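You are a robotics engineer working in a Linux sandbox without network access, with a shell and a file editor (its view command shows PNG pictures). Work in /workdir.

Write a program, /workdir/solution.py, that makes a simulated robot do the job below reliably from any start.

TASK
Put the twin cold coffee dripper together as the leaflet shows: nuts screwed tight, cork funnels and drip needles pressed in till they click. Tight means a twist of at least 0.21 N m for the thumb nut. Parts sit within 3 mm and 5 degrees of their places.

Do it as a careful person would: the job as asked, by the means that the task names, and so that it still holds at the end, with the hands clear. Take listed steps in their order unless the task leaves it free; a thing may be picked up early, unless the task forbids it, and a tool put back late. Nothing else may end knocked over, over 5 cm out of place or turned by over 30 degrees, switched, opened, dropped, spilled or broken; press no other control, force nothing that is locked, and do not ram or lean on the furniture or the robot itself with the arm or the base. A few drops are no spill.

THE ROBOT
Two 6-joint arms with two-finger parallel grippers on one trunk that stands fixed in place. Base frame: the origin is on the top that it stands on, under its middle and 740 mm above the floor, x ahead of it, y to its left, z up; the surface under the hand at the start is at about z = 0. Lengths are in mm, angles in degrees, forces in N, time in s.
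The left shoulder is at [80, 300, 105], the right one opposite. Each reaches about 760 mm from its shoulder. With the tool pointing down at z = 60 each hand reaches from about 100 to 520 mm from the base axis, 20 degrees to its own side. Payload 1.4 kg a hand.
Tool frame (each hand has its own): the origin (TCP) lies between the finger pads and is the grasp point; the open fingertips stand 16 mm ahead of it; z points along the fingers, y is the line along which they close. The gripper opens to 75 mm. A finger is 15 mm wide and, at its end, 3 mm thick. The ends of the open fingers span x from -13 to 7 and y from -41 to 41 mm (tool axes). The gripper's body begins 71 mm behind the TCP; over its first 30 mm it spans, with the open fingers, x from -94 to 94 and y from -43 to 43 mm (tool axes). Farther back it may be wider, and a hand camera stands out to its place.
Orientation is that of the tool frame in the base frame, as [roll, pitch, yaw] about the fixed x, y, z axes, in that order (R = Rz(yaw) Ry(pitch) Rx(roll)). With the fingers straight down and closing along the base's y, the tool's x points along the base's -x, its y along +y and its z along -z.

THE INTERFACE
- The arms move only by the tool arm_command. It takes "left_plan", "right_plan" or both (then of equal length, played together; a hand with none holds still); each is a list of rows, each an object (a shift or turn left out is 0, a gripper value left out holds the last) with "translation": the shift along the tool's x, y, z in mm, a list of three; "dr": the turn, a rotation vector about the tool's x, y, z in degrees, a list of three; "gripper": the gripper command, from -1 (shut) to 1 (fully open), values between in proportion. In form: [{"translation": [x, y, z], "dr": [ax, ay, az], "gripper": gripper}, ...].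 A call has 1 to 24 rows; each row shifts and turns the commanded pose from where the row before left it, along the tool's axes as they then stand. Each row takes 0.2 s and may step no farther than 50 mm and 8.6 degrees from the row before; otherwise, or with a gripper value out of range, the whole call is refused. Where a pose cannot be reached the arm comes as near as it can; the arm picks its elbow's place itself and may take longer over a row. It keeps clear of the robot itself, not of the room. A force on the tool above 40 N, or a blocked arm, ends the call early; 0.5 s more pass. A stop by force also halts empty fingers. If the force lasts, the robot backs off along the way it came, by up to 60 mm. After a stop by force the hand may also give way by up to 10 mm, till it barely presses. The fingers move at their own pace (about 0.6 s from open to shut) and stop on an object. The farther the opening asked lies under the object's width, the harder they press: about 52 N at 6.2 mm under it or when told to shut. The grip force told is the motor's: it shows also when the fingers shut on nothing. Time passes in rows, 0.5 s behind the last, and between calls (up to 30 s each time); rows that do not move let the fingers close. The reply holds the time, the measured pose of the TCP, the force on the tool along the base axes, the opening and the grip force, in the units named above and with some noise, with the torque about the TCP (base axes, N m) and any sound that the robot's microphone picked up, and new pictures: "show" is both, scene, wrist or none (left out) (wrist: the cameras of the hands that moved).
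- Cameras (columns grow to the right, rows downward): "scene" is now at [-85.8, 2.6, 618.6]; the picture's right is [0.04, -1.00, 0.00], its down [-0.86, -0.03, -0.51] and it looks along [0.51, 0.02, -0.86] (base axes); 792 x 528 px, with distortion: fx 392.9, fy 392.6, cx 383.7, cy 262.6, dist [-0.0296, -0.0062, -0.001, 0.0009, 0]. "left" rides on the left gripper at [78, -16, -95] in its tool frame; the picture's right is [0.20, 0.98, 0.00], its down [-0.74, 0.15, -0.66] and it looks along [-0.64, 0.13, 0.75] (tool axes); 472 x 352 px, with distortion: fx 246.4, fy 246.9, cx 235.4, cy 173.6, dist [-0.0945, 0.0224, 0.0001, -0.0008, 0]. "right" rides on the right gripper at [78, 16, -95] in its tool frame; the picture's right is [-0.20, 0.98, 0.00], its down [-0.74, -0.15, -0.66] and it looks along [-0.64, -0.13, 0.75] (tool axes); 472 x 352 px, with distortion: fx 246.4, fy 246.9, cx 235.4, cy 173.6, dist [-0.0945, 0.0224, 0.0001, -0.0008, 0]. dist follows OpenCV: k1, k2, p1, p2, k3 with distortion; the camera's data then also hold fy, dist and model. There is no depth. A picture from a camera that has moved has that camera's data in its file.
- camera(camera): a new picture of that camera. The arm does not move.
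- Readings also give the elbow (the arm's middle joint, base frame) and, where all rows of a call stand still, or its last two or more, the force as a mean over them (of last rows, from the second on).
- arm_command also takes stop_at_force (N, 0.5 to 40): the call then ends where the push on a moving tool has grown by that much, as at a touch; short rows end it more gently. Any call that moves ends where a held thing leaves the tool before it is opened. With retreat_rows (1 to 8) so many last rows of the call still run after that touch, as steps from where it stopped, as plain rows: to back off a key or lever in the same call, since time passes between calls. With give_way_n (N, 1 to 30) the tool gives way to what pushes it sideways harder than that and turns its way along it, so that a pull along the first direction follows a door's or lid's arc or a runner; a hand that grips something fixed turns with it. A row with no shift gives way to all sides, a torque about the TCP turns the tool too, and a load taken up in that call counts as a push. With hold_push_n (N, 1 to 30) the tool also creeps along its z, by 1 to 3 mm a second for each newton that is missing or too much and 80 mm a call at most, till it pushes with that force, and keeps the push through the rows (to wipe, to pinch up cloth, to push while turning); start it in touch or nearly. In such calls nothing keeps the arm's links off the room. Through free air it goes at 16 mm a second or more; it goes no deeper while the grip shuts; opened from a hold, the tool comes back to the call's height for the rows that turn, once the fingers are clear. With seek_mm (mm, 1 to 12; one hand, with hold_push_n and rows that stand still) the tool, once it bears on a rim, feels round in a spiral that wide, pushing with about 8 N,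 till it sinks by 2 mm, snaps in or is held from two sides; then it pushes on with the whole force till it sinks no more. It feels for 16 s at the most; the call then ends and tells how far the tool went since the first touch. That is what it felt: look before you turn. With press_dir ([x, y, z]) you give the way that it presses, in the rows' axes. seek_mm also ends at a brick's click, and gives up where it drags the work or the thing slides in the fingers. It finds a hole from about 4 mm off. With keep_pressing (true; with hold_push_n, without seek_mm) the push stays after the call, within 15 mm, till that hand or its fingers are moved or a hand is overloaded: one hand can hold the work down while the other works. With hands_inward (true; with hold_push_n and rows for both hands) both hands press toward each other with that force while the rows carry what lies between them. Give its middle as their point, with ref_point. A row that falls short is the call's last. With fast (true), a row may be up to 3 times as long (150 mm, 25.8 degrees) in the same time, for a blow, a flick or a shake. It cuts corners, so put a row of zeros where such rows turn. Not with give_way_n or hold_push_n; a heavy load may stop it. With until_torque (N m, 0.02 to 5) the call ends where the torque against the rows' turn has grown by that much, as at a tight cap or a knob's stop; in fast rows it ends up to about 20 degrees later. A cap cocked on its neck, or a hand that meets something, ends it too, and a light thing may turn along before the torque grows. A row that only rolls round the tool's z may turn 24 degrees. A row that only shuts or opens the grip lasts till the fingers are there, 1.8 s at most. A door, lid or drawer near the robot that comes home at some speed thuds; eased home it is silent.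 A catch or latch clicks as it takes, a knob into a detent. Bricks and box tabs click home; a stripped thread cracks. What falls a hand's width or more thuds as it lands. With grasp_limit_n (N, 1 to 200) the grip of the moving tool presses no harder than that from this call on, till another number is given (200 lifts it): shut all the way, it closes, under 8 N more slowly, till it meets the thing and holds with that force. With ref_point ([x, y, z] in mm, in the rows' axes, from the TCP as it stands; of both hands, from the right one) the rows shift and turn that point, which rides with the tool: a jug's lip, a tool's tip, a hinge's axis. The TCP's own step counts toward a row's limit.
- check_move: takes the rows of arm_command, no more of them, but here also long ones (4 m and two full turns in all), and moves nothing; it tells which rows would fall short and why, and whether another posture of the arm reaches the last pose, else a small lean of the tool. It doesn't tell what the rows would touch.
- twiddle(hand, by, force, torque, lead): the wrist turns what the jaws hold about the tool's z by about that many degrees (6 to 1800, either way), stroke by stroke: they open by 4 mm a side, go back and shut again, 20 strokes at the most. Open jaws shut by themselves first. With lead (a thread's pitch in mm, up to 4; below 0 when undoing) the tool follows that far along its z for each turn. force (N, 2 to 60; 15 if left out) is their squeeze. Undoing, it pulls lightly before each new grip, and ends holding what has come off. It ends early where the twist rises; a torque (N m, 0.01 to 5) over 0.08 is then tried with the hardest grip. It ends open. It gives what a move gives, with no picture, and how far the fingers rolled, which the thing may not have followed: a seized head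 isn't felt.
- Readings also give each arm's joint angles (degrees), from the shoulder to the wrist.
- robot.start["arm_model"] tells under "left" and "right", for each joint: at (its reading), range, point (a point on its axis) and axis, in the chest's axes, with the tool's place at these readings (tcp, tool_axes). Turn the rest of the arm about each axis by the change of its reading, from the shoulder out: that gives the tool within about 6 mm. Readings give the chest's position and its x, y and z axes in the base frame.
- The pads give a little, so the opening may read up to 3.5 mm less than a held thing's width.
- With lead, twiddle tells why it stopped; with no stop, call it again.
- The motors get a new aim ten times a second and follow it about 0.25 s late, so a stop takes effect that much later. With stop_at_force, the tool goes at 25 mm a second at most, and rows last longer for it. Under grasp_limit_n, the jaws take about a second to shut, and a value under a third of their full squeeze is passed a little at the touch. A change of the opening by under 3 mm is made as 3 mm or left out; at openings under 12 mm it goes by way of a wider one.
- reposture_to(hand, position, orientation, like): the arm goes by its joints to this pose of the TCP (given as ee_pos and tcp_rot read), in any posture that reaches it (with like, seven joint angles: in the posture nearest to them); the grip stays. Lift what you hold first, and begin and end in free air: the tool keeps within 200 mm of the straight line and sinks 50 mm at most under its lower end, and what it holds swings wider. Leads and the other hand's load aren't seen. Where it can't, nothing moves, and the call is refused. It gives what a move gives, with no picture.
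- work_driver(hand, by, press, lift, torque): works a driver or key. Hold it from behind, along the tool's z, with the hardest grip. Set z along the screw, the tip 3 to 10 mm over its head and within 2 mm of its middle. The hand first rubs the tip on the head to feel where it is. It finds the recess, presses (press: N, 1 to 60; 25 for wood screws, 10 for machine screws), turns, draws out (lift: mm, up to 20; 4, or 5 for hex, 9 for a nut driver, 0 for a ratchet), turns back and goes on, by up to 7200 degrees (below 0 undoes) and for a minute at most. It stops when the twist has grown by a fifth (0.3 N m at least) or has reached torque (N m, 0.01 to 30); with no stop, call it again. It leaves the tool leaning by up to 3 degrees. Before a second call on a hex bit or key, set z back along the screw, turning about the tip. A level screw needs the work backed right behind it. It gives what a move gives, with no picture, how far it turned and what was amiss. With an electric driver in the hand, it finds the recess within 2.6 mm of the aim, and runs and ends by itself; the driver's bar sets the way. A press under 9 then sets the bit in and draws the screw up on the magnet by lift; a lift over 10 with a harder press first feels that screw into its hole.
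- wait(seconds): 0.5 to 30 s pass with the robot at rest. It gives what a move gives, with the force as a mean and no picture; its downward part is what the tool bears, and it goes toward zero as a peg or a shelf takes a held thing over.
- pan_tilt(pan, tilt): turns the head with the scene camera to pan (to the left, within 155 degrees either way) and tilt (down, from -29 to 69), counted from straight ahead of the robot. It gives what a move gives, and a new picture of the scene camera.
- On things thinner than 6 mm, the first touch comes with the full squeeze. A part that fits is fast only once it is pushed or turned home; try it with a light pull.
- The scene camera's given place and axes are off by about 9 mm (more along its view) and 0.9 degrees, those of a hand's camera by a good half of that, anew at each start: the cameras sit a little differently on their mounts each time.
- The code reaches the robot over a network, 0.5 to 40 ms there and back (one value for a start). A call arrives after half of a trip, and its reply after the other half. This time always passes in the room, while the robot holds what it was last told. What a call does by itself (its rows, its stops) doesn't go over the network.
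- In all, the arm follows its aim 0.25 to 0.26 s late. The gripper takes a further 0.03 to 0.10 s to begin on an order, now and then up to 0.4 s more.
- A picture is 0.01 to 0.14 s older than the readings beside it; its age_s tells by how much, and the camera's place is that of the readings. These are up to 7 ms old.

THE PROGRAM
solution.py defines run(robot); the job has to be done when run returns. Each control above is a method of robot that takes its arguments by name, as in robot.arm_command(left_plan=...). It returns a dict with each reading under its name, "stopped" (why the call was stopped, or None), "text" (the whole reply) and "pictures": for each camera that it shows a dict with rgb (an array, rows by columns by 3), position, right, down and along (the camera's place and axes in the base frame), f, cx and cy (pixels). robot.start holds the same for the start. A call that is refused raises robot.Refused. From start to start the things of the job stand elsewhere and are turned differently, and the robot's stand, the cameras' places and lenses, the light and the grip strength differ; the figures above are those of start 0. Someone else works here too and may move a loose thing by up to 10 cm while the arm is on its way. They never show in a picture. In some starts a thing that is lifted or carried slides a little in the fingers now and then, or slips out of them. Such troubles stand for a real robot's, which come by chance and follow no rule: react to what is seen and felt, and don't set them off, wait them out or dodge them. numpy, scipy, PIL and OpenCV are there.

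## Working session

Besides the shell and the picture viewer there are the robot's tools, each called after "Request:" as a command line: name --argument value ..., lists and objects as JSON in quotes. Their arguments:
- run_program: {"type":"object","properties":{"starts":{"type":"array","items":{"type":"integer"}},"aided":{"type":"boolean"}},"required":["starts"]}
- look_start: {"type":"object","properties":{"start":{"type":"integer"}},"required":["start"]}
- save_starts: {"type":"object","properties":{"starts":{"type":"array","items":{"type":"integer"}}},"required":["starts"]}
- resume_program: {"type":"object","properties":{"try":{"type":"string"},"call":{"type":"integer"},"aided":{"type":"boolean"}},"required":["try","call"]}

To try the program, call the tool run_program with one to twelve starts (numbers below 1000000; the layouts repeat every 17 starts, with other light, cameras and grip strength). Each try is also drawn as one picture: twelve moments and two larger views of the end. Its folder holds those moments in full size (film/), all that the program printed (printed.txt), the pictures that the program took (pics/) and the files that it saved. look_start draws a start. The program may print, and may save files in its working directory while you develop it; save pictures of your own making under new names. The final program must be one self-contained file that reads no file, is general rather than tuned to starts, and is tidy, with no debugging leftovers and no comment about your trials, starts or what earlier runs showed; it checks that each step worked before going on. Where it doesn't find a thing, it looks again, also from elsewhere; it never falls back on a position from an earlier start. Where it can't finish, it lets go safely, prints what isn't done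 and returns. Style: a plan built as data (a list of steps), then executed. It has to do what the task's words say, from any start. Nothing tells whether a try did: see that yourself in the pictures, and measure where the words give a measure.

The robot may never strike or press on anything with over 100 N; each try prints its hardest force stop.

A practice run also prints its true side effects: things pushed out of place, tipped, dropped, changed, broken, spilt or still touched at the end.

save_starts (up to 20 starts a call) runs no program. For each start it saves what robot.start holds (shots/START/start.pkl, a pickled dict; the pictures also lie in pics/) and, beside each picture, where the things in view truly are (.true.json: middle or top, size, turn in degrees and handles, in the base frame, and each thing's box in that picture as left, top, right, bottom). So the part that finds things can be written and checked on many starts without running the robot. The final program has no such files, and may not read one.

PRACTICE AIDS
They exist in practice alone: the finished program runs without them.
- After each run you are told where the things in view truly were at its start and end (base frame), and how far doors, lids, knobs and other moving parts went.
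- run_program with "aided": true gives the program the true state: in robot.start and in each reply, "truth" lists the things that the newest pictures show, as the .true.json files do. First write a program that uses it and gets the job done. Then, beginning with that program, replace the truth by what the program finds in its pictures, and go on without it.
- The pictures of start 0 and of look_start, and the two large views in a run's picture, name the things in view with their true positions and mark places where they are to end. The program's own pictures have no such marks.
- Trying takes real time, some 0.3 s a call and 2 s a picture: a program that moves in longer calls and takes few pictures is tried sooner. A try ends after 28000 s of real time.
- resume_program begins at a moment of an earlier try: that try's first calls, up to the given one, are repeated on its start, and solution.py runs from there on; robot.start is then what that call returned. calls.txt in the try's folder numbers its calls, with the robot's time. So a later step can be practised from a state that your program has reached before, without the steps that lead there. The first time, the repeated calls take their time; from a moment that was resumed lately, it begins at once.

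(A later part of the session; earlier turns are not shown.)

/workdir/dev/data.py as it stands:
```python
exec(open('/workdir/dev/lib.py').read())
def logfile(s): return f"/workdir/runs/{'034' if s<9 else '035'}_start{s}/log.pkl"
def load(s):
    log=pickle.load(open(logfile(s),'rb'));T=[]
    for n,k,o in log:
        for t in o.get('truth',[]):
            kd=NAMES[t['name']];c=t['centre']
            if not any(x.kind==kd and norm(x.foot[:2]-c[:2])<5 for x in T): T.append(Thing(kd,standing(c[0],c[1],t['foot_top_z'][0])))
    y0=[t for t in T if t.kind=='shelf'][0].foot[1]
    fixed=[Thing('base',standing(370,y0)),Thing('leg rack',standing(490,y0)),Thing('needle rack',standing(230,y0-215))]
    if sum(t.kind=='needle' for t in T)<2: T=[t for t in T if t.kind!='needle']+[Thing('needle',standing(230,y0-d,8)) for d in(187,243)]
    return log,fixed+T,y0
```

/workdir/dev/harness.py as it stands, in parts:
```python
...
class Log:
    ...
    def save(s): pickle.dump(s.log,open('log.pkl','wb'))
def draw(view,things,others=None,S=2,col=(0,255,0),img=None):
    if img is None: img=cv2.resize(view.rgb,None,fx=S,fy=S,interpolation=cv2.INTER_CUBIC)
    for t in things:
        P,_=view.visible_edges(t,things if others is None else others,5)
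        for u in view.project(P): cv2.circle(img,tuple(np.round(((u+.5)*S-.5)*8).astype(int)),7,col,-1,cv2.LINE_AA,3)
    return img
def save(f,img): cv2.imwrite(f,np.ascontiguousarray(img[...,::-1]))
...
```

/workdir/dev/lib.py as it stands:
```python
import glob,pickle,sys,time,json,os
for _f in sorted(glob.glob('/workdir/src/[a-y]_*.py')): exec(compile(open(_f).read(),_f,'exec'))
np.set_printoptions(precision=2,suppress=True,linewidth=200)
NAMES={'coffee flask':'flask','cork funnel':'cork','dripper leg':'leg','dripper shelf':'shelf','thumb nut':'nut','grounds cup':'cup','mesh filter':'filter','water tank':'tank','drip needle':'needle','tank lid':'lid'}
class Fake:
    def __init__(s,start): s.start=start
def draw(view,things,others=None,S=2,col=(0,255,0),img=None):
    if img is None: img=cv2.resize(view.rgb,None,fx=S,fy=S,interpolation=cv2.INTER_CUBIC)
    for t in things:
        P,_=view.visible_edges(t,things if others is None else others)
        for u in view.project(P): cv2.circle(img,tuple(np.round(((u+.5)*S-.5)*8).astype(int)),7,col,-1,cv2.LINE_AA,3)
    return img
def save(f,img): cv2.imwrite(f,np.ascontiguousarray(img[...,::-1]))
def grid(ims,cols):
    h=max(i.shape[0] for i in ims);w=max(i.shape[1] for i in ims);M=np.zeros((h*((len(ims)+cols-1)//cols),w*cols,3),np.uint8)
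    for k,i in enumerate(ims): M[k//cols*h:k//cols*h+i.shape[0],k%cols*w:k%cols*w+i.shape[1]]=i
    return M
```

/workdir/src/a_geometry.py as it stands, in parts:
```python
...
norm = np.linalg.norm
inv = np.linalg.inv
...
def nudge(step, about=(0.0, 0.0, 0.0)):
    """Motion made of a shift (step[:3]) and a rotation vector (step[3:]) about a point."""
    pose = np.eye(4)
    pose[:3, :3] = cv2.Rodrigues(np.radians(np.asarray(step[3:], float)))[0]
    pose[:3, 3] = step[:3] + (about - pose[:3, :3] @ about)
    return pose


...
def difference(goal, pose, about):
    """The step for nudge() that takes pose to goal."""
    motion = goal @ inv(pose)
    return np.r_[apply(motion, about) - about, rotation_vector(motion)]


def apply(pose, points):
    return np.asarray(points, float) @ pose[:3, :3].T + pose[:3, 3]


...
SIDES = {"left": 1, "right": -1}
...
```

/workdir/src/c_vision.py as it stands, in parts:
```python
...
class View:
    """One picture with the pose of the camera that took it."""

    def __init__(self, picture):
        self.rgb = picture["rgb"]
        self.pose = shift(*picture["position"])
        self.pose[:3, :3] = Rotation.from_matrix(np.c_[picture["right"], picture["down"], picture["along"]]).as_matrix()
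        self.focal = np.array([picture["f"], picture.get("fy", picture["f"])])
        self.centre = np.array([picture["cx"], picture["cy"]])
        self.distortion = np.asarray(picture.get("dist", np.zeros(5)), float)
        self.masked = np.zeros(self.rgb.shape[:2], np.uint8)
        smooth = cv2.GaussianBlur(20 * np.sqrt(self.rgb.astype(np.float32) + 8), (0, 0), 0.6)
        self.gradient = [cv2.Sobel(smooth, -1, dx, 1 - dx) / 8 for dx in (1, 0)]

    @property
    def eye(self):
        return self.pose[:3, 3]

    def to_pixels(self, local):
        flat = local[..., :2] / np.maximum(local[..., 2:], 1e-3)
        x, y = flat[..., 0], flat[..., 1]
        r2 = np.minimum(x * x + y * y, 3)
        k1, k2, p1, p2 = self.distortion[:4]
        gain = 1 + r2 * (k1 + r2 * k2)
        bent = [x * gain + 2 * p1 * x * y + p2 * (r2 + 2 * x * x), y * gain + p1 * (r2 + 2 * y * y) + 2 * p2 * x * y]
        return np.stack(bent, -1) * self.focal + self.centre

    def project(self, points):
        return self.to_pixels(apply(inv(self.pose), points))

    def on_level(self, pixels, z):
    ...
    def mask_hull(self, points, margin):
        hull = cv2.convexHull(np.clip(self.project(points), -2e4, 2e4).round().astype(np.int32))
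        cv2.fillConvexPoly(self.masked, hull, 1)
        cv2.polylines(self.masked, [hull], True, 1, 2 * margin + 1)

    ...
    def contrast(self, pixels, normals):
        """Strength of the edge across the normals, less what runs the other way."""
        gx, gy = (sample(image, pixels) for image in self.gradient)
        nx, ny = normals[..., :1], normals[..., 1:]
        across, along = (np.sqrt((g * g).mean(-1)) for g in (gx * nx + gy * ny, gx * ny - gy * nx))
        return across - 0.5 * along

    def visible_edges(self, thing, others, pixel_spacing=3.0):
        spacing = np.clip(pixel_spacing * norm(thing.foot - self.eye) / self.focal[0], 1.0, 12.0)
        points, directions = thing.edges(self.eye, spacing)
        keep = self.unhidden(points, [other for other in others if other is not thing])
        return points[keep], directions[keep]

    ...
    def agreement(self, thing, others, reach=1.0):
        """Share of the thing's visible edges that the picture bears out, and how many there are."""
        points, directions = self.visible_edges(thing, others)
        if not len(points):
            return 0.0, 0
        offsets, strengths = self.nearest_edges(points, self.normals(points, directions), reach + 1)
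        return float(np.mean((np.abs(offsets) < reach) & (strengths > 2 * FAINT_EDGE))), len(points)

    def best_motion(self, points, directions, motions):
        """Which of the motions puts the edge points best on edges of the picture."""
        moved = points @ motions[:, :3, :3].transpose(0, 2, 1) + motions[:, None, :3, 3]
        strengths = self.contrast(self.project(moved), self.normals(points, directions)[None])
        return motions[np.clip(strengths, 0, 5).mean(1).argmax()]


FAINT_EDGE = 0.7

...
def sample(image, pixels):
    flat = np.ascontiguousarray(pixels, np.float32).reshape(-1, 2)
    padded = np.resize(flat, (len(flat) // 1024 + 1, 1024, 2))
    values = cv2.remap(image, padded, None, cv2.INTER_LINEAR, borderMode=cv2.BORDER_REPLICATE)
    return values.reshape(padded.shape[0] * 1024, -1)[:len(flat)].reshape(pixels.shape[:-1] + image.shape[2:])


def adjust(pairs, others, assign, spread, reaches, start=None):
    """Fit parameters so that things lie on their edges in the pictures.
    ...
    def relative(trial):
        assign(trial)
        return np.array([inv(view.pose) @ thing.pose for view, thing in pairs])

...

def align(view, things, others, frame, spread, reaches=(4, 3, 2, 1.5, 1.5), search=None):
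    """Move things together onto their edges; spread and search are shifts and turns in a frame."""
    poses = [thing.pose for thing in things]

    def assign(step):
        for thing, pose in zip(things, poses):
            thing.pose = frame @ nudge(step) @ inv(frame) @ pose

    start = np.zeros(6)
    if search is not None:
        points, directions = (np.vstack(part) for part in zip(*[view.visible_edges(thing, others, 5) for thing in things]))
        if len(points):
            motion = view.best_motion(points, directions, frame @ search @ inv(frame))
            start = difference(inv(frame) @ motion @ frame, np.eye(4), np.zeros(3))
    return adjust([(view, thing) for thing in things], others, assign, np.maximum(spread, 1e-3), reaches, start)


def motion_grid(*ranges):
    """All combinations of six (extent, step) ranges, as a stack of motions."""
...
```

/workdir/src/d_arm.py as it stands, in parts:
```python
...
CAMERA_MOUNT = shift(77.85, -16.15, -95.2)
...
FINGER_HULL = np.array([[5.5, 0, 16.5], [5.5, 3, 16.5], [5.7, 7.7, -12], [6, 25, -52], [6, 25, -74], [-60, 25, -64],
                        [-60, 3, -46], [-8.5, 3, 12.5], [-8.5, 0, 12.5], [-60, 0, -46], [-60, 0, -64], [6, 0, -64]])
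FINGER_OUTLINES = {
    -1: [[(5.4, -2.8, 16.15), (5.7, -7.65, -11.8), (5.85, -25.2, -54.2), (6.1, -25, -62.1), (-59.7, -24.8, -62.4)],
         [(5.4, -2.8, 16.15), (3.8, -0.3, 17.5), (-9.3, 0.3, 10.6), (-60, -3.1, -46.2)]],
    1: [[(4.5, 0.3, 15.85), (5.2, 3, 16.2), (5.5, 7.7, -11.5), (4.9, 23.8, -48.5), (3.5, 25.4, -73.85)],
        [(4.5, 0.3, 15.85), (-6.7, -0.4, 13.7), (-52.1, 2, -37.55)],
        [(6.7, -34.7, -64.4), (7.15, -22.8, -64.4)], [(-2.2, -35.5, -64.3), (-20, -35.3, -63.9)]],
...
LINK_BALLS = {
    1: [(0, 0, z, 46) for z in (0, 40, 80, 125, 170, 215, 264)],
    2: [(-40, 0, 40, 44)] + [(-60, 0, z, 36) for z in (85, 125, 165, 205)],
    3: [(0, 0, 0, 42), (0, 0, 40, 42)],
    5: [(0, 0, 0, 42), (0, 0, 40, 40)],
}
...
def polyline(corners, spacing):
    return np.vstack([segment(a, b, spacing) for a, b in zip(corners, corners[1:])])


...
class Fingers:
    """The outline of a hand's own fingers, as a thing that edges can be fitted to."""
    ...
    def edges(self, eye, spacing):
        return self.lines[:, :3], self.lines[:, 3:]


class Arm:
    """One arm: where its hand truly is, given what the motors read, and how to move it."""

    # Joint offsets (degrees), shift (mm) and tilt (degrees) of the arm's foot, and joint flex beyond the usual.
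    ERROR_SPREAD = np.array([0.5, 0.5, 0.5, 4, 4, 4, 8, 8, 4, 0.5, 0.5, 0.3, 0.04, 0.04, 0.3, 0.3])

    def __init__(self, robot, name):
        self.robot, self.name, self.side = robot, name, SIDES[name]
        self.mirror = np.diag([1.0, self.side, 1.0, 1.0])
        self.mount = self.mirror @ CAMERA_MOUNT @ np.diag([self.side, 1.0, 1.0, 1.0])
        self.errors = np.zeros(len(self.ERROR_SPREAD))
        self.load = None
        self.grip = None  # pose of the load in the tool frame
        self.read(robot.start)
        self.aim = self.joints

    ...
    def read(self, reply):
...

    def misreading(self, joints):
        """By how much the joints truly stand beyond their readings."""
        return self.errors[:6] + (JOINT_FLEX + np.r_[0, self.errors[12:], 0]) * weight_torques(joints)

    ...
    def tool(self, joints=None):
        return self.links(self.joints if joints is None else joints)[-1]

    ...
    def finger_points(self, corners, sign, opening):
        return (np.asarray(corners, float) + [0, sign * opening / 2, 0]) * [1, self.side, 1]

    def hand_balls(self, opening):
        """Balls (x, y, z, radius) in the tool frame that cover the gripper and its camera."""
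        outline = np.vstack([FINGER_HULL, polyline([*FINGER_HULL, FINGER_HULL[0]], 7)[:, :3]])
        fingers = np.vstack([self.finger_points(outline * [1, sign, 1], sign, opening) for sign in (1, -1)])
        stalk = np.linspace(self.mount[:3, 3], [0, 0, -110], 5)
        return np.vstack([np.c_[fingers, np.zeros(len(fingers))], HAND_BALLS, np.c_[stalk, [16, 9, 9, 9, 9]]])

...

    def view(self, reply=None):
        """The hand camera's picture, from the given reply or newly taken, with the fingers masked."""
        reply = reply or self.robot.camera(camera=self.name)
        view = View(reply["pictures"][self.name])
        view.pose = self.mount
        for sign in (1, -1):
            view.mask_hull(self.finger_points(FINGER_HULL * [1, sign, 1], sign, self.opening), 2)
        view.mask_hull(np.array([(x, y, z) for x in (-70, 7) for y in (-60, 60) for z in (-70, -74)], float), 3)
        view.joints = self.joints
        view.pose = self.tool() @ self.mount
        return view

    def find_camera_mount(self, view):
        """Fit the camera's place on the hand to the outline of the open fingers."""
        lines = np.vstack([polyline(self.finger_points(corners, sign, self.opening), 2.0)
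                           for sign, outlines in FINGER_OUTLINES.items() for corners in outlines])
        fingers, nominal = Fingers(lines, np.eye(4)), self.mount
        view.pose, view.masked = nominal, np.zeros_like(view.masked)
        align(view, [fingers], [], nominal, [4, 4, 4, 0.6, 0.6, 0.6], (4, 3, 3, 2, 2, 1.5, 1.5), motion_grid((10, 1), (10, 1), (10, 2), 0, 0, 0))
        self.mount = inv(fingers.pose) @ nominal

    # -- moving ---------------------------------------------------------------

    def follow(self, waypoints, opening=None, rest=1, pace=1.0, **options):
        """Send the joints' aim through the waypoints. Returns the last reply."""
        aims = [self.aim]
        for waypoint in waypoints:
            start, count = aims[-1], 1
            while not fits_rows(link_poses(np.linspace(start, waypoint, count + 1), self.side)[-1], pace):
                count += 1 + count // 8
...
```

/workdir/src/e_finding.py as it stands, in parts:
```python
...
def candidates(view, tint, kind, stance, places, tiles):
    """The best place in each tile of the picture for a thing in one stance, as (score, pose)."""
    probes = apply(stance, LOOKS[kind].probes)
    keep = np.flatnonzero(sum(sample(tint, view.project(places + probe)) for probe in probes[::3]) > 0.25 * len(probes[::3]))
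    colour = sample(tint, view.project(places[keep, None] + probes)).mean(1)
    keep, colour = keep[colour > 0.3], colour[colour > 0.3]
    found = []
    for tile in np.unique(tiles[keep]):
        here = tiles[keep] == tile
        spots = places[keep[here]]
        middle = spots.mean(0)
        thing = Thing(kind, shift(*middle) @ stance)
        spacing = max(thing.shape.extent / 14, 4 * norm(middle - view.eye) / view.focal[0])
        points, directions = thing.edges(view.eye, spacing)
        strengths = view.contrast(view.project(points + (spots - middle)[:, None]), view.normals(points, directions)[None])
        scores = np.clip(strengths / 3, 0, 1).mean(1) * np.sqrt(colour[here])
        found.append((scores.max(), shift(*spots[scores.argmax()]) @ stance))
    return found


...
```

```bash
cd /workdir && python3 - <<'EOF'
p='src/c_vision.py';s=open(p).read()
s=s.replace('''        return np.array([inv(view.pose) @ thing.pose for view, thing in pairs])''','''        return inv([view.pose for view, thing in pairs]) @ [thing.pose for view, thing in pairs]''')
s=s.replace('''    """One picture with the pose of the camera that took it."""

    def __init__(self, picture):
        self.rgb = picture["rgb"]
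''','''    """One picture with the pose of the camera that took it, and what carried that camera."""

    def __init__(self, picture, carrier=None):
        self.rgb, self.carrier = picture["rgb"], carrier
''')
s=s.replace('''        self.focal = np.array(''','''        self.reading = self.pose  # what the carrier needs to tell where its camera was
        self.focal = np.array(''')
open(p,'w').write(s)
p='src/d_arm.py';s=open(p).read()
s=s.replace('''    # Joint offsets (degrees), shift (mm) and tilt (degrees) of the arm's foot, and joint flex beyond the usual.
    ERROR_SPREAD = np.array([0.5, 0.5, 0.5, 4, 4, 4, 8, 8, 4, 0.5, 0.5, 0.3, 0.04, 0.04, 0.3, 0.3])
''','''    # Joint offsets, shift and tilt of the arm's foot, joint flex beyond the usual, shift and tilt of the camera.
    ERROR_SPREAD = np.array([0.5, 0.5, 0.5, 4, 4, 4, 8, 8, 5, 0.4, 0.4, 0.4, 0.04, 0.04, 0.3, 0.3, 4, 4, 4, 0.4, 0.4, 0.4])
''')
s=s.replace('''        self.mirror = np.diag([1.0, self.side, 1.0, 1.0])
        self.mount = self.mirror @ CAMERA_MOUNT @ np.diag([self.side, 1.0, 1.0, 1.0])
''','''        self.drawn_mount = np.diag([1.0, self.side, 1.0, 1.0]) @ CAMERA_MOUNT @ np.diag([self.side, 1.0, 1.0, 1.0])
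''')
s=s.replace("np.r_[0, self.errors[12:], 0]","np.r_[0, self.errors[12:16], 0]")
s=s.replace('''    def misreading(''','''    @property
    def mount(self):
        return nudge(self.errors[16:], self.drawn_mount[:3, 3]) @ self.drawn_mount

    def camera(self, joints):
        """The camera's pose at these readings; without readings, in the tool frame."""
        return self.mount if joints is None else self.tool(joints) @ self.mount

    def misreading(''')
a=s.index('    def view(self, reply=None)');b=s.index('    # -- moving')
s=s[:a]+'''    def view(self, reply=None):
        """The hand camera's picture, from the given reply or newly taken, with the fingers masked."""
        reply = reply or self.robot.camera(camera=self.name)
        view = View(reply["pictures"][self.name], self)
        view.pose = self.mount
        for sign in (1, -1):
            view.mask_hull(self.finger_points(FINGER_HULL * [1, sign, 1], sign, self.opening), 2)
        view.mask_hull(np.array([(x, y, z) for x in (-70, 7) for y in (-60, 60) for z in (-70, -74)], float), 3)
        view.reading, view.pose = self.joints, self.camera(self.joints)
        return view

    def find_camera_mount(self, reply):
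        """Fit the camera's place on the hand to the outline of the open fingers. Returns the view and the outline."""
        lines = np.vstack([polyline(self.finger_points(corners, sign, self.opening), 2.0)
                           for sign, outlines in FINGER_OUTLINES.items() for corners in outlines])
        view, fingers = View(reply["pictures"][self.name], self), Fingers(lines, np.eye(4))
        view.reading, view.pose = None, self.drawn_mount
        search = motion_grid((11, 1), (11, 1), (10, 2), 0, 0, 0)
        align(view, [fingers], [], self.drawn_mount, self.ERROR_SPREAD[16:], (4, 3, 3, 2, 2, 1.5, 1.5), search)
        self.errors[16:] = difference(inv(fingers.pose), np.eye(4), self.drawn_mount[:3, 3])
        return view, Fingers(lines, np.eye(4))

'''+s[b:]
s=s.replace('''    def hand_balls(self''','''    def body_balls(self):
        """Balls (x, y, z, radius) that cover the whole arm as it stands."""
        links, hand = self.links(self.joints), self.hand_balls(self.opening)
        parts = [(links[link], np.array(balls, float)) for link, balls in LINK_BALLS.items()] + [(links[6], hand[hand[:, 3] > 0])]
        parts.append((links[6], np.array([(x, y, z, 30) for x, z in ((-5, -8), (-20, -45)) for y in (-35, 35)], float)))
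        parts.append((links[0], np.array([(0, 0, 25, 44), (8, 0, 65, 48)], float)))
        return np.vstack([np.c_[apply(pose, balls[:, :3]), balls[:, 3]] for pose, balls in parts])

    def hand_balls(self''')
open(p,'w').write(s)
EOF
cat > /tmp/p5.py <<'EOF'
exec(open('/workdir/dev/data.py').read())
for s in range(17):
    log,T,y0=load(s);rb=Fake(log[0][2])
    for h in SIDES:
        a=Arm(rb,h);R=[];t0=time.time()
        for n,k,o in log:
            if h in o.get('pictures',{}):
                a.read(o);v,f=a.find_camera_mount(o);v.pose=a.mount;R.append(np.r_[a.errors[16:],apply(inv(a.mount),[0,0,8]),v.agreement(f,[])[0]])
        R=np.array(R);m=np.median(R,0);print(s,h,m[:6],'tcp dev',np.abs(R-m)[:,6:9].max(1).round(1),'agree',R[:,9],round((time.time()-t0)/len(R),1))
EOF
python3 /tmp/p5.py
```

```text
0 left [ 3.24  2.09 -3.99 -0.04  0.22 -0.38] tcp dev [0.5 1.1 1.3 0.7 1.7 1.5 0.8] agree [0.12 0.44 0.2  0.16 0.21 0.25 0.16] 0.4
0 right [ 4.23 -2.69 -3.89  0.37  0.08 -0.01] tcp dev [1.1 0.6 0.7 0.5 0.2 0.3 0.6] agree [0.06 0.58 0.33 0.59 0.22 0.29 0.2 ] 0.4
1 left [-5.86 -0.03  3.07  0.15 -0.02 -0.09] tcp dev [0.  0.8 0.2 0.9 0.4] agree [0.16 0.26 0.12 0.11 0.16] 0.4
1 right [-6.32 -0.72  8.17  0.63 -0.15 -0.36] tcp dev [1.2 0.6 0.4 0.4 1.  0.5 0.6] agree [0.12 0.23 0.22 0.26 0.28 0.09 0.11] 0.4
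2 left [-4.04 -1.95 -2.03  0.92  0.22 -0.41] tcp dev [0.4 0.4 0.3 0.5 0.2 0.4 0.4] agree [0.5  0.54 0.55 0.42 0.58 0.54 0.51] 0.4
2 right [10.06  0.28 -3.99  0.02 -0.08  0.05] tcp dev [0.  0.8 0.6 0.9 0.4 1.7 0.9] agree [0.44 0.41 0.35 0.4  0.12 0.26 0.36] 0.4
3 left [ 8.4   3.58  0.41 -0.14 -0.01  0.06] tcp dev [0.1 1.7 0.7 0.5 0.5 0.5] agree [0.52 0.17 0.44 0.47 0.68 0.49] 0.3
3 right [-6.21 -3.5  -1.61  0.23  0.09  0.01] tcp dev [1.3 0.9 2.3 1.6 0.8 1.1 0.9] agree [0.38 0.49 0.05 0.44 0.39 0.5  0.41] 0.3
4 left [ 3.88 -3.15 -1.76  0.6  -0.2  -0.22] tcp dev [0.5 1.5 0.7 0.6 1.8 2.4 1.1] agree [0.24 0.53 0.18 0.51 0.36 0.1  0.26] 0.3
4 right [ 0.13  4.6  -1.96 -0.02  0.01 -0.06] tcp dev [0.8 0.8 0.3 1.  0.5 0.2] agree [0.37 0.41 0.32 0.34 0.25 0.28] 0.3
5 left [ 8.83 -1.18 -5.89  0.03  0.02  0.09] tcp dev [0.8 1.7 0.7 0.5 0.9 1.  0.4] agree [0.38 0.44 0.5  0.41 0.43 0.47 0.38] 0.4
5 right [-5.01  0.63  4.88  0.49 -0.14 -0.55] tcp dev [0.6 1.2 0.7 1.3 0.5 0.6 0.2] agree [0.38 0.67 0.47 0.36 0.39 0.61 0.43] 0.3
6 left [-0.9  -0.84 -7.12  0.18 -0.39 -0.25] tcp dev [0.9 0.  0.6 0.7 1.9 0.6 2.4] agree [0.41 0.33 0.37 0.3  0.14 0.28 0.15] 0.4
6 right [-1.69  3.44 -0.82 -0.03  0.08 -0.04] tcp dev [0.2 0.7 0.2 0.3 0.4 1.2 0.8] agree [0.34 0.36 0.33 0.31 0.26 0.32 0.27] 0.3
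7 left [-1.7  -3.28 -1.    0.22  0.14  0.  ] tcp dev [0.4 0.2 0.8 0.7 0.1 0.6 0.8] agree [0.23 0.33 0.31 0.13 0.18 0.35 0.19] 0.3
7 right [-3.18  2.31 -3.41 -0.51  0.24  0.2 ] tcp dev [1.  1.9 2.  1.  1.1 0.7 0.4] agree [0.18 0.41 0.41 0.22 0.54 0.4  0.44] 0.3
8 left [ 1.32 -1.43 -4.16 -0.48 -0.3   0.45] tcp dev [0.6 1.9 1.1 0.2 0.8 1.4 0.5] agree [0.58 0.36 0.35 0.55 0.29 0.31 0.33] 0.3
8 right [-0.02  1.35 -3.31  1.3  -0.24  1.62] tcp dev [1.7 0.4 2.5 2.1 0.2 0.9 0.2] agree [0.09 0.18 0.09 0.1  0.17 0.24 0.15] 0.3
9 left [ 7.04 -1.19 -7.31  0.1  -0.01 -0.02] tcp dev [1.3 1.8 1.7 0.3 1.1 0.4 2.5] agree [0.35 0.12 0.19 0.37 0.19 0.25 0.27] 0.3
9 right [-1.51  6.   -5.65 -0.08 -0.17 -0.16] tcp dev [1.7 0.6 0.7 0.3 0.9 1.1] agree [0.4  0.38 0.84 0.66 0.42 0.08] 0.3
10 left [-2.26 -4.16  0.23  0.06  0.05 -0.  ] tcp dev [0.5 0.3 0.2 0.7 0.4 1.2 0.3] agree [0.46 0.65 0.42 0.18 0.4  0.26 0.44] 0.4
10 right [ 3.71  0.57 -3.15 -0.05  0.01  0.06] tcp dev [1.1 0.5 0.8 1.  0.8 0.5] agree [0.56 0.34 0.42 0.22 0.09 0.45] 0.3
11 left [-6.8   3.67 -0.28  0.36 -0.17 -0.01] tcp dev [0.3 0.8 0.  0.8 1.  0.9 0.9] agree [0.22 0.36 0.12 0.28 0.3  0.25 0.21] 0.3
11 right [ 3.07  3.03 -9.9   0.33 -0.04 -0.2 ] tcp dev [0.4 0.2 2.1 0.3 0.6 0.1 0.3] agree [0.69 0.69 0.56 0.69 0.69 0.78 0.67] 0.4
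12 left [ 7.5  -6.03 -5.47  0.63 -0.   -0.13] tcp dev [0.7 0.4 1.1 0.6 0.4 0.9 0.8] agree [0.23 0.25 0.15 0.18 0.19 0.22 0.06] 0.3
12 right [ 6.03  2.57 -6.52 -0.66 -0.04 -0.21] tcp dev [0.2 0.8 0.6 0.6 0.6 0.8 2.1] agree [0.45 0.51 0.39 0.35 0.62 0.88 0.45] 0.3
13 left [-8.04  4.24  3.39 -0.37  0.14  0.17] tcp dev [0.4 0.5 0.7 0.6 0.2 0.3 0.4] agree [0.33 0.3  0.26 0.39 0.37 0.3  0.24] 0.4
13 right [ 1.01  4.96 -2.55 -0.19 -0.28 -0.09] tcp dev [0.1 1.6 0.5 1.3 0.1 0.3 0.4] agree [0.3  0.21 0.11 0.4  0.19 0.28 0.14] 0.3
14 left [-0.65 -3.6   4.92  0.02  0.05  0.12] tcp dev [1.7 0.3 0.3 1.  0.3 0.5 0.8] agree [0.28 0.71 0.43 0.61 0.72 0.6  0.31] 0.3
14 right [ 2.8  -4.38 -7.5   0.08 -0.22 -0.  ] tcp dev [0.9 0.1 1.  0.4 1.  0.8 1.2] agree [0.5  0.5  0.4  0.41 0.19 0.58 0.47] 0.3
15 left [ 5.34  2.37 -4.47 -0.4   0.35  0.01] tcp dev [0.1 0.5 0.7 2.  0.9 0.9 0.6] agree [0.32 0.35 0.38 0.5  0.27 0.5  0.28] 0.3
15 right [-5.23  1.05  2.18 -0.6   0.26  0.28] tcp dev [0.9 0.  0.5 0.1 0.7 0.2 0.2] agree [0.29 0.22 0.21 0.21 0.3  0.18 0.27] 0.4
16 left [ 2.8  -3.44 -7.52 -1.21 -0.09  0.49] tcp dev [0.8 2.5 1.2 0.4 0.2 4.2 0.7] agree [0.46 0.14 0.35 0.4  0.35 0.19 0.44] 0.3
16 right [ 0.55  4.15 -3.8  -0.    0.03  0.03] tcp dev [0.8 1.5 0.4 1.  1.4 1.4 0.2] agree [0.38 0.57 0.5  0.39 0.67 0.51 0.45] 0.3
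```

```bash
cd /workdir && cat > /tmp/p6.py <<'EOF'
exec(open('/workdir/dev/data.py').read())
ims=[]
for s,h,idx in ((8,'right',0),(8,'right',2),(16,'left',5),(11,'right',5)):
    log,T,y0=load(s);rb=Fake(log[0][2]);a=Arm(rb,h)
    o=[o for n,k,o in log if h in o.get('pictures',{})][idx]
    a.read(o);v,f=a.find_camera_mount(o);v.pose=a.mount;print(a.opening,a.errors[16:],v.focal,v.centre,v.distortion)
    v.rgb=(255*(v.rgb/255)**.6).astype(np.uint8)
    ims.append(draw(v,[f],[],S=1.7)[230:])
save('/tmp/m.png',grid(ims,2))
EOF
python3 /tmp/p6.py
```

```text
75.0 [ 1.98  1.35 -3.31  1.2  -0.24  1.65] [246.4 246.9] [235.4 173.6] [-0.09  0.02  0.   -0.    0.  ]
75.0 [ 2.48  2.03 -3.88  1.3  -0.33  1.87] [246.4 246.9] [235.4 173.6] [-0.09  0.02  0.   -0.    0.  ]
75.0 [  3.59  -5.   -11.76  -1.23  -0.09   0.43] [246.4 246.9] [235.4 173.6] [-0.09  0.02  0.   -0.    0.  ]
75.0 [ 3.07  2.74 -9.94  0.19 -0.07 -0.21] [246.4 246.9] [235.4 173.6] [-0.09  0.02  0.   -0.    0.  ]
```

View /tmp/m.png

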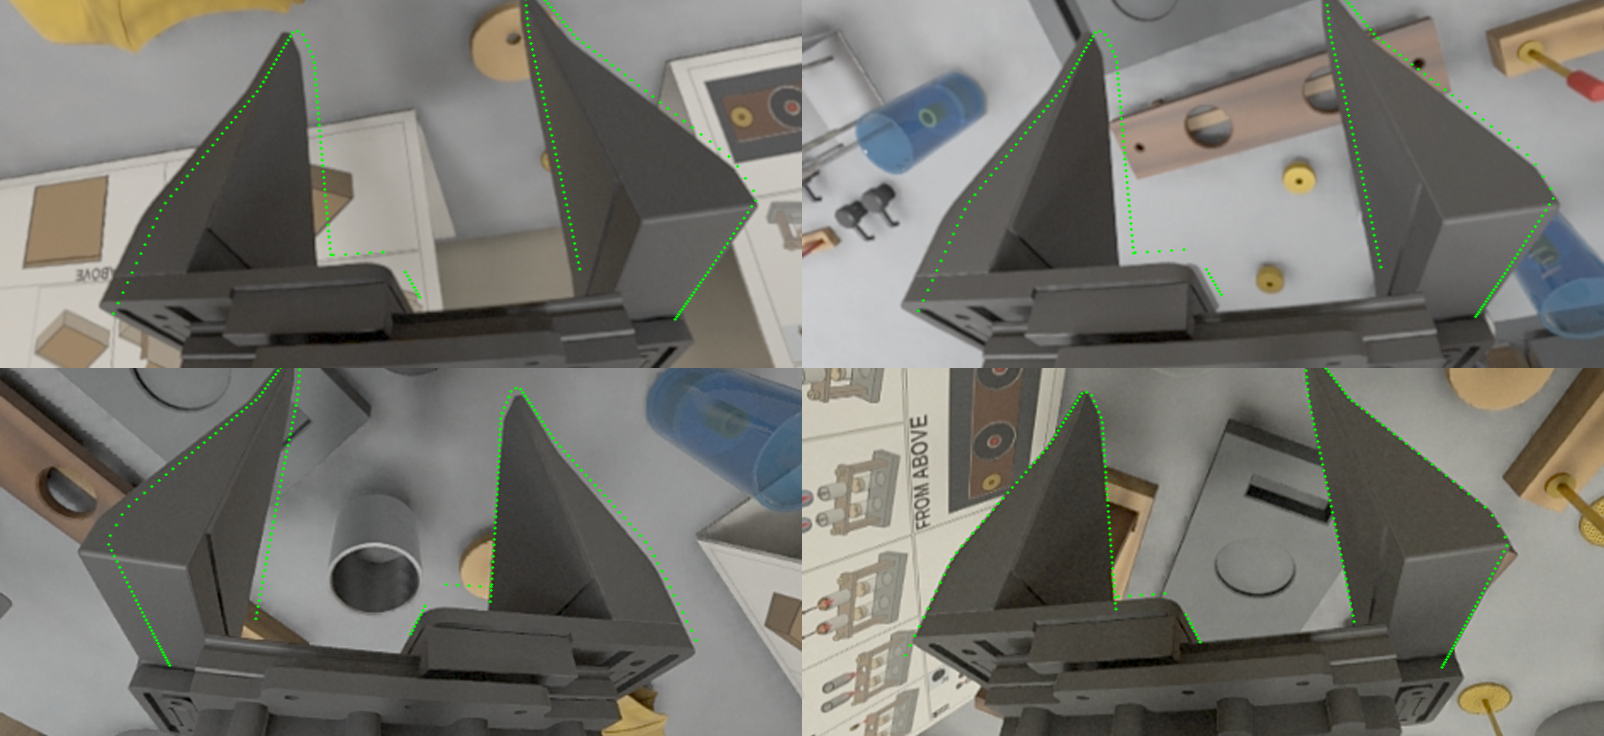

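```bash
cd /workdir && python3 - <<'EOF'
p='src/c_vision.py';s=open(p).read()
s=s.replace('''        self.gradient = [cv2.Sobel(smooth, -1, dx, 1 - dx) / 8 for dx in (1, 0)]
''','''        self.gradient = gx, gy = [cv2.Sobel(smooth, -1, dx, 1 - dx) / 8 for dx in (1, 0)]
        doubled = np.dstack([(gx * gx - gy * gy).mean(2), (2 * gx * gy).mean(2)])
        self.grain = doubled / (norm(doubled, axis=2, keepdims=True) + 4)  # edge directions, by twice their angle
''')
a=s.index('    def best_motion(');b=s.index('FAINT_EDGE = 0.7')
s=s[:a]+'''    def fit_of(self, points, normals, blur=0):
        """How well each of a stack of point sets lies along the picture's edges."""
        grain = cv2.GaussianBlur(self.grain * (self.masked == 0)[..., None], (0, 0), blur) if blur else self.grain
        doubled = np.c_[normals[:, 0] ** 2 - normals[:, 1] ** 2, 2 * normals[:, 0] * normals[:, 1]]
        return (sample(grain, self.project(points)) * doubled).sum(-1).mean(-1)

    def best_step(self, points, directions, frame, spread):
        """Search, from blurred to sharp, for the nudge() in a frame that puts edge points on edges."""
        random = np.random.default_rng(0)
        normals, local = self.normals(points, directions), apply(inv(frame), points)
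        count = min(2500, 12 ** np.count_nonzero(spread))
        steps = random.normal(size=(count, 6)) * spread
        for blur in (5, 4, 3, 2, 1.5, 1):
            turns = frame[:3, :3] @ Rotation.from_rotvec(steps[:, 3:], degrees=True).as_matrix()
            moved = local @ turns.transpose(0, 2, 1) + apply(frame, steps[:, :3])[:, None]
            best = steps[np.argsort(-self.fit_of(moved, normals, blur))[:10 + count // 100]]
            scatter = random.normal(size=(count // 4 + 30, len(best))) @ (best - best.mean(0)) * 0.6 / np.sqrt(len(best))
            jitter = random.normal(size=scatter.shape) * spread * 0.02 * blur
            steps = np.vstack([best, best[random.integers(len(best), size=len(scatter))] + scatter + jitter])
        return best[0]


'''+s[b:]
a=s.index('def align(')
s=s[:a]+'''def align(view, things, others, frame, spread, reaches=(3, 2, 1.5, 1.5), search=False):
    """Move things together onto their edges; the spread is that of shifts and turns in a frame."""
    poses, spread = [thing.pose for thing in things], np.asarray(spread, float)

    def assign(step):
        for thing, pose in zip(things, poses):
            thing.pose = frame @ nudge(step) @ inv(frame) @ pose

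    start = None
    if search:
        points, directions = (np.vstack(part) for part in zip(*[view.visible_edges(thing, others, 5) for thing in things]))
        if len(points):
            stride = len(points) // 350 + 1
            start = view.best_step(points[::stride], directions[::stride], frame, spread)
    return adjust([(view, thing) for thing in things], others, assign, np.maximum(spread, 1e-3), reaches, start)
'''
open(p,'w').write(s)
p='src/d_arm.py';s=open(p).read()
s=s.replace('''        search = motion_grid((11, 1), (11, 1), (10, 2), 0, 0, 0)
        align(view, [fingers], [], self.drawn_mount, self.ERROR_SPREAD[16:], (4, 3, 3, 2, 2, 1.5, 1.5), search)
''','''        align(view, [fingers], [], self.drawn_mount, 1.3 * self.ERROR_SPREAD[16:], (4, 3, 2, 2, 1.5, 1.5), search=True)
''')
open(p,'w').write(s)
p='src/e_finding.py';s=open(p).read()
s=s.replace('''        strengths = view.contrast(view.project(points + (spots - middle)[:, None]), view.normals(points, directions)[None])
        scores = np.clip(strengths / 3, 0, 1).mean(1) * np.sqrt(colour[here])
''','''        scores = view.fit_of(points + (spots - middle)[:, None], view.normals(points, directions)) * np.sqrt(colour[here])
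''')
open(p,'w').write(s)
EOF
python3 /tmp/p5.py | cut -c1-170
```

```text
0 left [ 3.23  1.28 -4.16 -0.01  0.43 -0.64] tcp dev [0.5 1.  1.5 0.8 1.3 1.3 0.3] agree [0.27 0.52 0.27 0.21 0.22 0.3  0.17] 0.2
0 right [ 4.38 -2.14 -3.91  0.32  0.29  0.12] tcp dev [0.9 0.4 0.8 0.2 0.1 0.2 0.7] agree [0.4  0.53 0.71 0.54 0.64 0.59 0.46] 0.2
1 left [-4.32  0.09  2.41  0.18 -0.04 -0.12] tcp dev [0.  0.7 0.2 1.3 0.9] agree [0.39 0.38 0.35 0.18 0.18] 0.3
1 right [-5.17 -0.38  7.85  0.66 -0.24 -0.37] tcp dev [0.8 0.9 0.3 0.2 0.8 0.7 0.4] agree [0.18 0.32 0.24 0.31 0.4  0.2  0.15] 0.2
2 left [-4.73 -2.43 -1.57  1.13  0.34 -0.49] tcp dev [0.4 0.5 0.3 0.4 0.3 0.4 0.3] agree [0.5  0.7  0.47 0.44 0.54 0.39 0.5 ] 0.2
2 right [11.    0.27 -5.97 -0.1  -0.2   0.15] tcp dev [0.2 1.1 0.2 0.3 0.3 1.8 0.3] agree [0.88 0.51 0.65 0.63 0.44 0.27 0.69] 0.2
3 left [ 9.07  3.66 -0.74 -0.2  -0.    0.09] tcp dev [0.1 1.5 0.4 0.6 0.4 0.7] agree [0.76 0.25 0.73 0.52 0.57 0.51] 0.2
3 right [-5.88 -3.32 -2.03  0.43  0.25 -0.03] tcp dev [0.8 0.7 2.2 1.1 0.5 1.  0.5] agree [0.4  0.64 0.3  0.69 0.56 0.47 0.65] 0.2
4 left [ 3.47 -2.87 -1.81  0.58 -0.08 -0.24] tcp dev [0.6 1.3 0.6 0.6 2.  1.3 1.1] agree [0.37 0.56 0.34 0.58 0.31 0.19 0.29] 0.1
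4 right [-0.45  4.33 -1.92 -0.17 -0.06 -0.01] tcp dev [0.4 0.7 0.3 0.4 0.5 0.3] agree [0.32 0.53 0.4  0.39 0.3  0.44] 0.2
5 left [ 9.46 -1.59 -8.17  0.03 -0.01  0.15] tcp dev [0.9 1.5 0.6 0.4 0.8 0.9 0.1] agree [0.57 0.57 0.64 0.57 0.43 0.77 0.71] 0.1
5 right [-4.17  0.38  4.15  0.72 -0.2  -0.79] tcp dev [0.7 1.1 0.5 1.  0.4 0.4 0.3] agree [0.55 0.54 0.57 0.37 0.6  0.57 0.72] 0.2
6 left [-0.81 -1.44 -5.91 -0.03 -0.41 -0.33] tcp dev [0.4 0.4 0.4 0.4 0.  0.7 0.2] agree [0.41 0.28 0.41 0.2  0.24 0.23 0.28] 0.2
6 right [-0.87  3.3  -1.06 -0.03  0.09 -0.04] tcp dev [0.2 0.5 0.3 0.6 0.3 0.4 0.9] agree [0.3  0.44 0.4  0.43 0.37 0.25 0.25] 0.2
7 left [-1.6  -3.05 -1.44  0.32  0.18 -0.02] tcp dev [0.4 0.3 0.7 0.5 0.  0.4 0.7] agree [0.25 0.32 0.55 0.23 0.31 0.31 0.16] 0.1
7 right [-3.79  2.06 -2.53 -0.58  0.25  0.28] tcp dev [0.5 0.4 1.3 0.1 1.  0.4 0.7] agree [0.27 0.49 0.38 0.4  0.56 0.45 0.5 ] 0.2
8 left [ 1.26 -1.76 -4.43 -0.93 -0.39  0.7 ] tcp dev [0.2 0.4 0.4 0.6 0.5 0.3 0.2] agree [0.5  0.47 0.45 0.51 0.43 0.36 0.46] 0.2
8 right [ 0.42  3.86 -3.15  1.87 -0.23  2.22] tcp dev [0.3 0.6 0.3 0.3 0.1 0.8 0.1] agree [0.11 0.09 0.1  0.13 0.11 0.18 0.07] 0.2
9 left [ 7.76 -1.33 -9.44  0.13  0.04 -0.04] tcp dev [0.6 1.4 1.5 0.3 1.  0.3 1.9] agree [0.41 0.28 0.28 0.31 0.27 0.28 0.23] 0.2
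9 right [-0.92  5.91 -5.32 -0.06 -0.25 -0.19] tcp dev [1.3 1.3 0.7 1.  0.5 0.3] agree [0.39 0.24 0.62 0.75 0.69 0.49] 0.2
10 left [-2.64 -4.29  0.56 -0.09  0.11  0.02] tcp dev [0.4 0.3 0.3 0.5 0.7 0.8 0.1] agree [0.65 0.7  0.41 0.13 0.37 0.31 0.6 ] 0.2
10 right [ 3.91  0.61 -3.51 -0.01  0.12  0.02] tcp dev [1.  0.4 0.7 0.7 0.7 0.5] agree [0.53 0.29 0.41 0.42 0.16 0.37] 0.2
11 left [-5.74  4.04 -0.53  0.6  -0.19  0.01] tcp dev [0.2 0.6 0.1 0.7 0.9 0.6 0.8] agree [0.25 0.3  0.27 0.36 0.24 0.23 0.25] 0.2
11 right [ 2.74  3.17 -9.2   0.39 -0.06 -0.19] tcp dev [0.5 0.1 0.2 0.3 0.5 0.2 0.1] agree [0.85 0.8  0.79 0.77 0.77 0.84 0.82] 0.2
12 left [ 8.2  -5.94 -7.73  0.59  0.12 -0.12] tcp dev [0.7 0.5 0.2 0.5 0.3 0.7 0.5] agree [0.32 0.44 0.27 0.15 0.35 0.32 0.04] 0.2
12 right [ 6.51  2.2  -6.78 -0.85  0.04 -0.46] tcp dev [0.4 0.5 0.9 0.7 0.7 0.8 1.9] agree [0.49 0.54 0.29 0.41 0.84 0.37 0.36] 0.2
13 left [-7.1   4.72  2.62 -0.56  0.22  0.32] tcp dev [0.5 0.6 0.8 0.6 0.3 0.3 0.3] agree [0.41 0.34 0.37 0.43 0.42 0.26 0.21] 0.2
13 right [ 1.33  4.41 -2.75 -0.16 -0.42 -0.2 ] tcp dev [0.1 1.  0.2 1.2 0.3 0.5 0.1] agree [0.38 0.33 0.31 0.5  0.35 0.31 0.19] 0.2
14 left [-0.83 -3.52  5.36 -0.04  0.06  0.14] tcp dev [0.8 0.2 0.3 1.  0.3 0.6 0.6] agree [0.58 0.76 0.55 0.61 0.79 0.58 0.67] 0.2
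14 right [ 2.58 -4.34 -7.28  0.09 -0.34 -0.08] tcp dev [0.5 0.3 1.  0.1 0.6 0.8 0.6] agree [0.74 0.66 0.29 0.63 0.22 0.7  0.64] 0.2
15 left [ 4.17  1.89 -4.34 -0.11  0.59 -0.12] tcp dev [0.1 0.3 0.8 0.2 0.7 0.4 0.7] agree [0.77 0.68 0.56 0.62 0.5  0.61 0.55] 0.2
15 right [-5.56  0.77  2.18 -0.65  0.36  0.23] tcp dev [0.7 0.2 0.4 0.2 0.5 0.3 0.2] agree [0.2  0.25 0.19 0.18 0.27 0.2  0.26] 0.2
16 left [ 3.59 -3.12 -7.49 -1.37 -0.23  0.42] tcp dev [0.2 2.2 1.  0.4 0.1 3.6 0.6] agree [0.51 0.27 0.4  0.45 0.4  0.2  0.56] 0.2
16 right [ 0.53  4.07 -4.48  0.03  0.08  0.07] tcp dev [0.7 1.5 0.3 0.8 0.9 0.8 0. ] agree [0.75 0.63 0.88 0.48 0.52 0.75 0.89] 0.2
```

```bash
cd /workdir && cat > /tmp/p7.py <<'EOF'
exec(open('/workdir/dev/data.py').read())
for s in (0,8,13,16):
    st=pickle.load(open(f'shots/{s}/start.pkl','rb'))
    for c,p in st['pictures'].items(): print(s,c,{k:np.round(v,3).tolist() for k,v in p.items() if k in('f','fy','cx','cy','dist','age_s')})
for s,h in ((8,'right'),(16,'left'),(13,'right'),(15,'right'),(6,'left'),(12,'left'),(11,'right'),(0,'left')):
    log,T,y0=load(s);rb=Fake(log[0][2]);a=Arm(rb,h);a.ERROR_SPREAD=a.ERROR_SPREAD.copy();a.ERROR_SPREAD[19:]=1.5;R=[]
    for n,k,o in log:
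        if h in o.get('pictures',{}):
            a.read(o);v,f=a.find_camera_mount(o);v.pose=a.mount;R.append(np.r_[a.errors[16:],apply(inv(a.mount),[0,0,8]),v.agreement(f,[])[0]])
    R=np.array(R);m=np.median(R,0);print(s,h,m[:6],R[:,:6].std(0),'tcp dev',np.abs(R-m)[:,6:9].max(1).round(1),'agree',R[:,9])
EOF
python3 /tmp/p7.py
```

```text
0 scene {'f': 392.9, 'cx': 383.7, 'cy': 262.6, 'fy': 392.6, 'dist': [-0.03, -0.006, -0.001, 0.001, 0.0], 'age_s': 0.054}
0 right {'f': 246.4, 'cx': 235.4, 'cy': 173.6, 'fy': 246.9, 'dist': [-0.094, 0.022, 0.0, -0.001, 0.0], 'age_s': 0.027}
0 left {'f': 246.4, 'cx': 235.4, 'cy': 173.6, 'fy': 246.9, 'dist': [-0.094, 0.022, 0.0, -0.001, 0.0], 'age_s': 0.034}
8 scene {'f': 447.8, 'cx': 383.7, 'cy': 262.6, 'fy': 447.4, 'dist': [-0.03, -0.006, -0.001, 0.001, 0.0], 'age_s': 0.037}
8 right {'f': 246.4, 'cx': 235.4, 'cy': 173.6, 'fy': 246.9, 'dist': [-0.094, 0.022, 0.0, -0.001, 0.0], 'age_s': 0.027}
8 left {'f': 246.4, 'cx': 235.4, 'cy': 173.6, 'fy': 246.9, 'dist': [-0.094, 0.022, 0.0, -0.001, 0.0], 'age_s': 0.018}
13 scene {'f': 374.8, 'cx': 383.7, 'cy': 262.6, 'fy': 374.5, 'dist': [-0.03, -0.006, -0.001, 0.001, 0.0], 'age_s': 0.038}
13 right {'f': 246.4, 'cx': 235.4, 'cy': 173.6, 'fy': 246.9, 'dist': [-0.094, 0.022, 0.0, -0.001, 0.0], 'age_s': 0.023}
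13 left {'f': 246.4, 'cx': 235.4, 'cy': 173.6, 'fy': 246.9, 'dist': [-0.094, 0.022, 0.0, -0.001, 0.0], 'age_s': 0.052}
16 scene {'f': 444.1, 'cx': 383.7, 'cy': 262.6, 'fy': 443.7, 'dist': [-0.03, -0.006, -0.001, 0.001, 0.0], 'age_s': 0.094}
16 right {'f': 246.4, 'cx': 235.4, 'cy': 173.6, 'fy': 246.9, 'dist': [-0.094, 0.022, 0.0, -0.001, 0.0], 'age_s': 0.092}
16 left {'f': 246.4, 'cx': 235.4, 'cy': 173.6, 'fy': 246.9, 'dist': [-0.094, 0.022, 0.0, -0.001, 0.0], 'age_s': 0.089}
8 right [-1.09 10.65 -4.57  3.74  0.13  4.75] [0.89 0.94 0.82 0.44 0.52 0.33] tcp dev [0.4 0.7 0.2 0.5 0.4 1.  0.1] agree [0.06 0.1  0.09 0.14 0.1  0.11 0.07]
16 left [ 5.07 -4.77 -5.43 -2.2  -2.23  0.12] [0.98 1.64 1.19 0.36 0.57 0.51] tcp dev [0.7 1.2 1.4 0.5 0.3 1.8 0.6] agree [0.35 0.21 0.29 0.33 0.24 0.17 0.38]
13 right [ 2.11  2.85 -1.47 -0.34 -1.17 -0.72] [0.51 1.59 0.99 0.64 0.41 0.61] tcp dev [0.6 1.5 0.2 1.6 0.4 0.7 0.1] agree [0.38 0.32 0.31 0.55 0.28 0.19 0.25]
15 right [-6.08 -3.5   1.35 -1.6   0.98 -1.25] [0.45 2.32 0.48 0.5  0.37 0.99] tcp dev [0.8 0.3 1.1 0.4 0.5 0.4 0.6] agree [0.26 0.25 0.19 0.2  0.31 0.17 0.26]
6 left [-1.05 -6.55 -4.99 -1.11 -1.04 -2.38] [0.41 1.6  0.26 0.51 0.16 0.58] tcp dev [0.4 0.6 0.5 1.1 0.1 0.7 0.2] agree [0.25 0.31 0.22 0.23 0.25 0.3  0.28]
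12 left [  6.63  -2.68 -10.74   1.87   2.29   0.83] [0.85 1.68 1.18 0.57 0.7  0.46] tcp dev [0.8 0.6 0.8 0.9 0.1 1.4 0.4] agree [0.29 0.19 0.22 0.23 0.24 0.18 0.28]
11 right [ 4.1   2.75 -7.13  0.68 -1.21 -0.52] [1.15 1.25 1.57 0.42 0.94 0.43] tcp dev [0.7 1.6 0.2 0.4 0.9 0.7 0.1] agree [0.5  0.72 0.58 0.5  0.56 0.43 0.58]
0 left [ 2.43 -1.71 -4.83 -0.86  0.97 -1.91] [1.34 1.22 0.65 0.45 0.37 0.79] tcp dev [0.3 1.4 1.2 0.8 1.3 1.2 0.6] agree [0.3  0.27 0.18 0.21 0.22 0.29 0.25]
```

```bash
cd /workdir && cat > /tmp/p6.py <<'EOF'
exec(open('/workdir/dev/data.py').read())
ims=[]
for s,h in ((8,'right'),(0,'left'),(16,'left'),(6,'left')):
    log,T,y0=load(s);rb=Fake(log[0][2]);a=Arm(rb,h)
    O=[o for n,k,o in log if h in o.get('pictures',{})]
    o=O[1];a.read(o);v,f=a.find_camera_mount(o);v.pose=a.mount
    G=[cv2.GaussianBlur(View(o['pictures'][h]).grain,(0,0),.3) for o in O]
    E=[norm(View(o['pictures'][h]).gradient[0],axis=2)+norm(View(o['pictures'][h]).gradient[1],axis=2) for o in O[:3]]
    v.rgb=np.clip(np.dstack(E)*7,0,255).astype(np.uint8)
    ims.append(draw(v,[f],[],S=2,col=(255,255,0))[260:,60:860])
save('/tmp/m.png',grid(ims,2))
EOF
python3 /tmp/p6.py
```

```text
(no output)
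```

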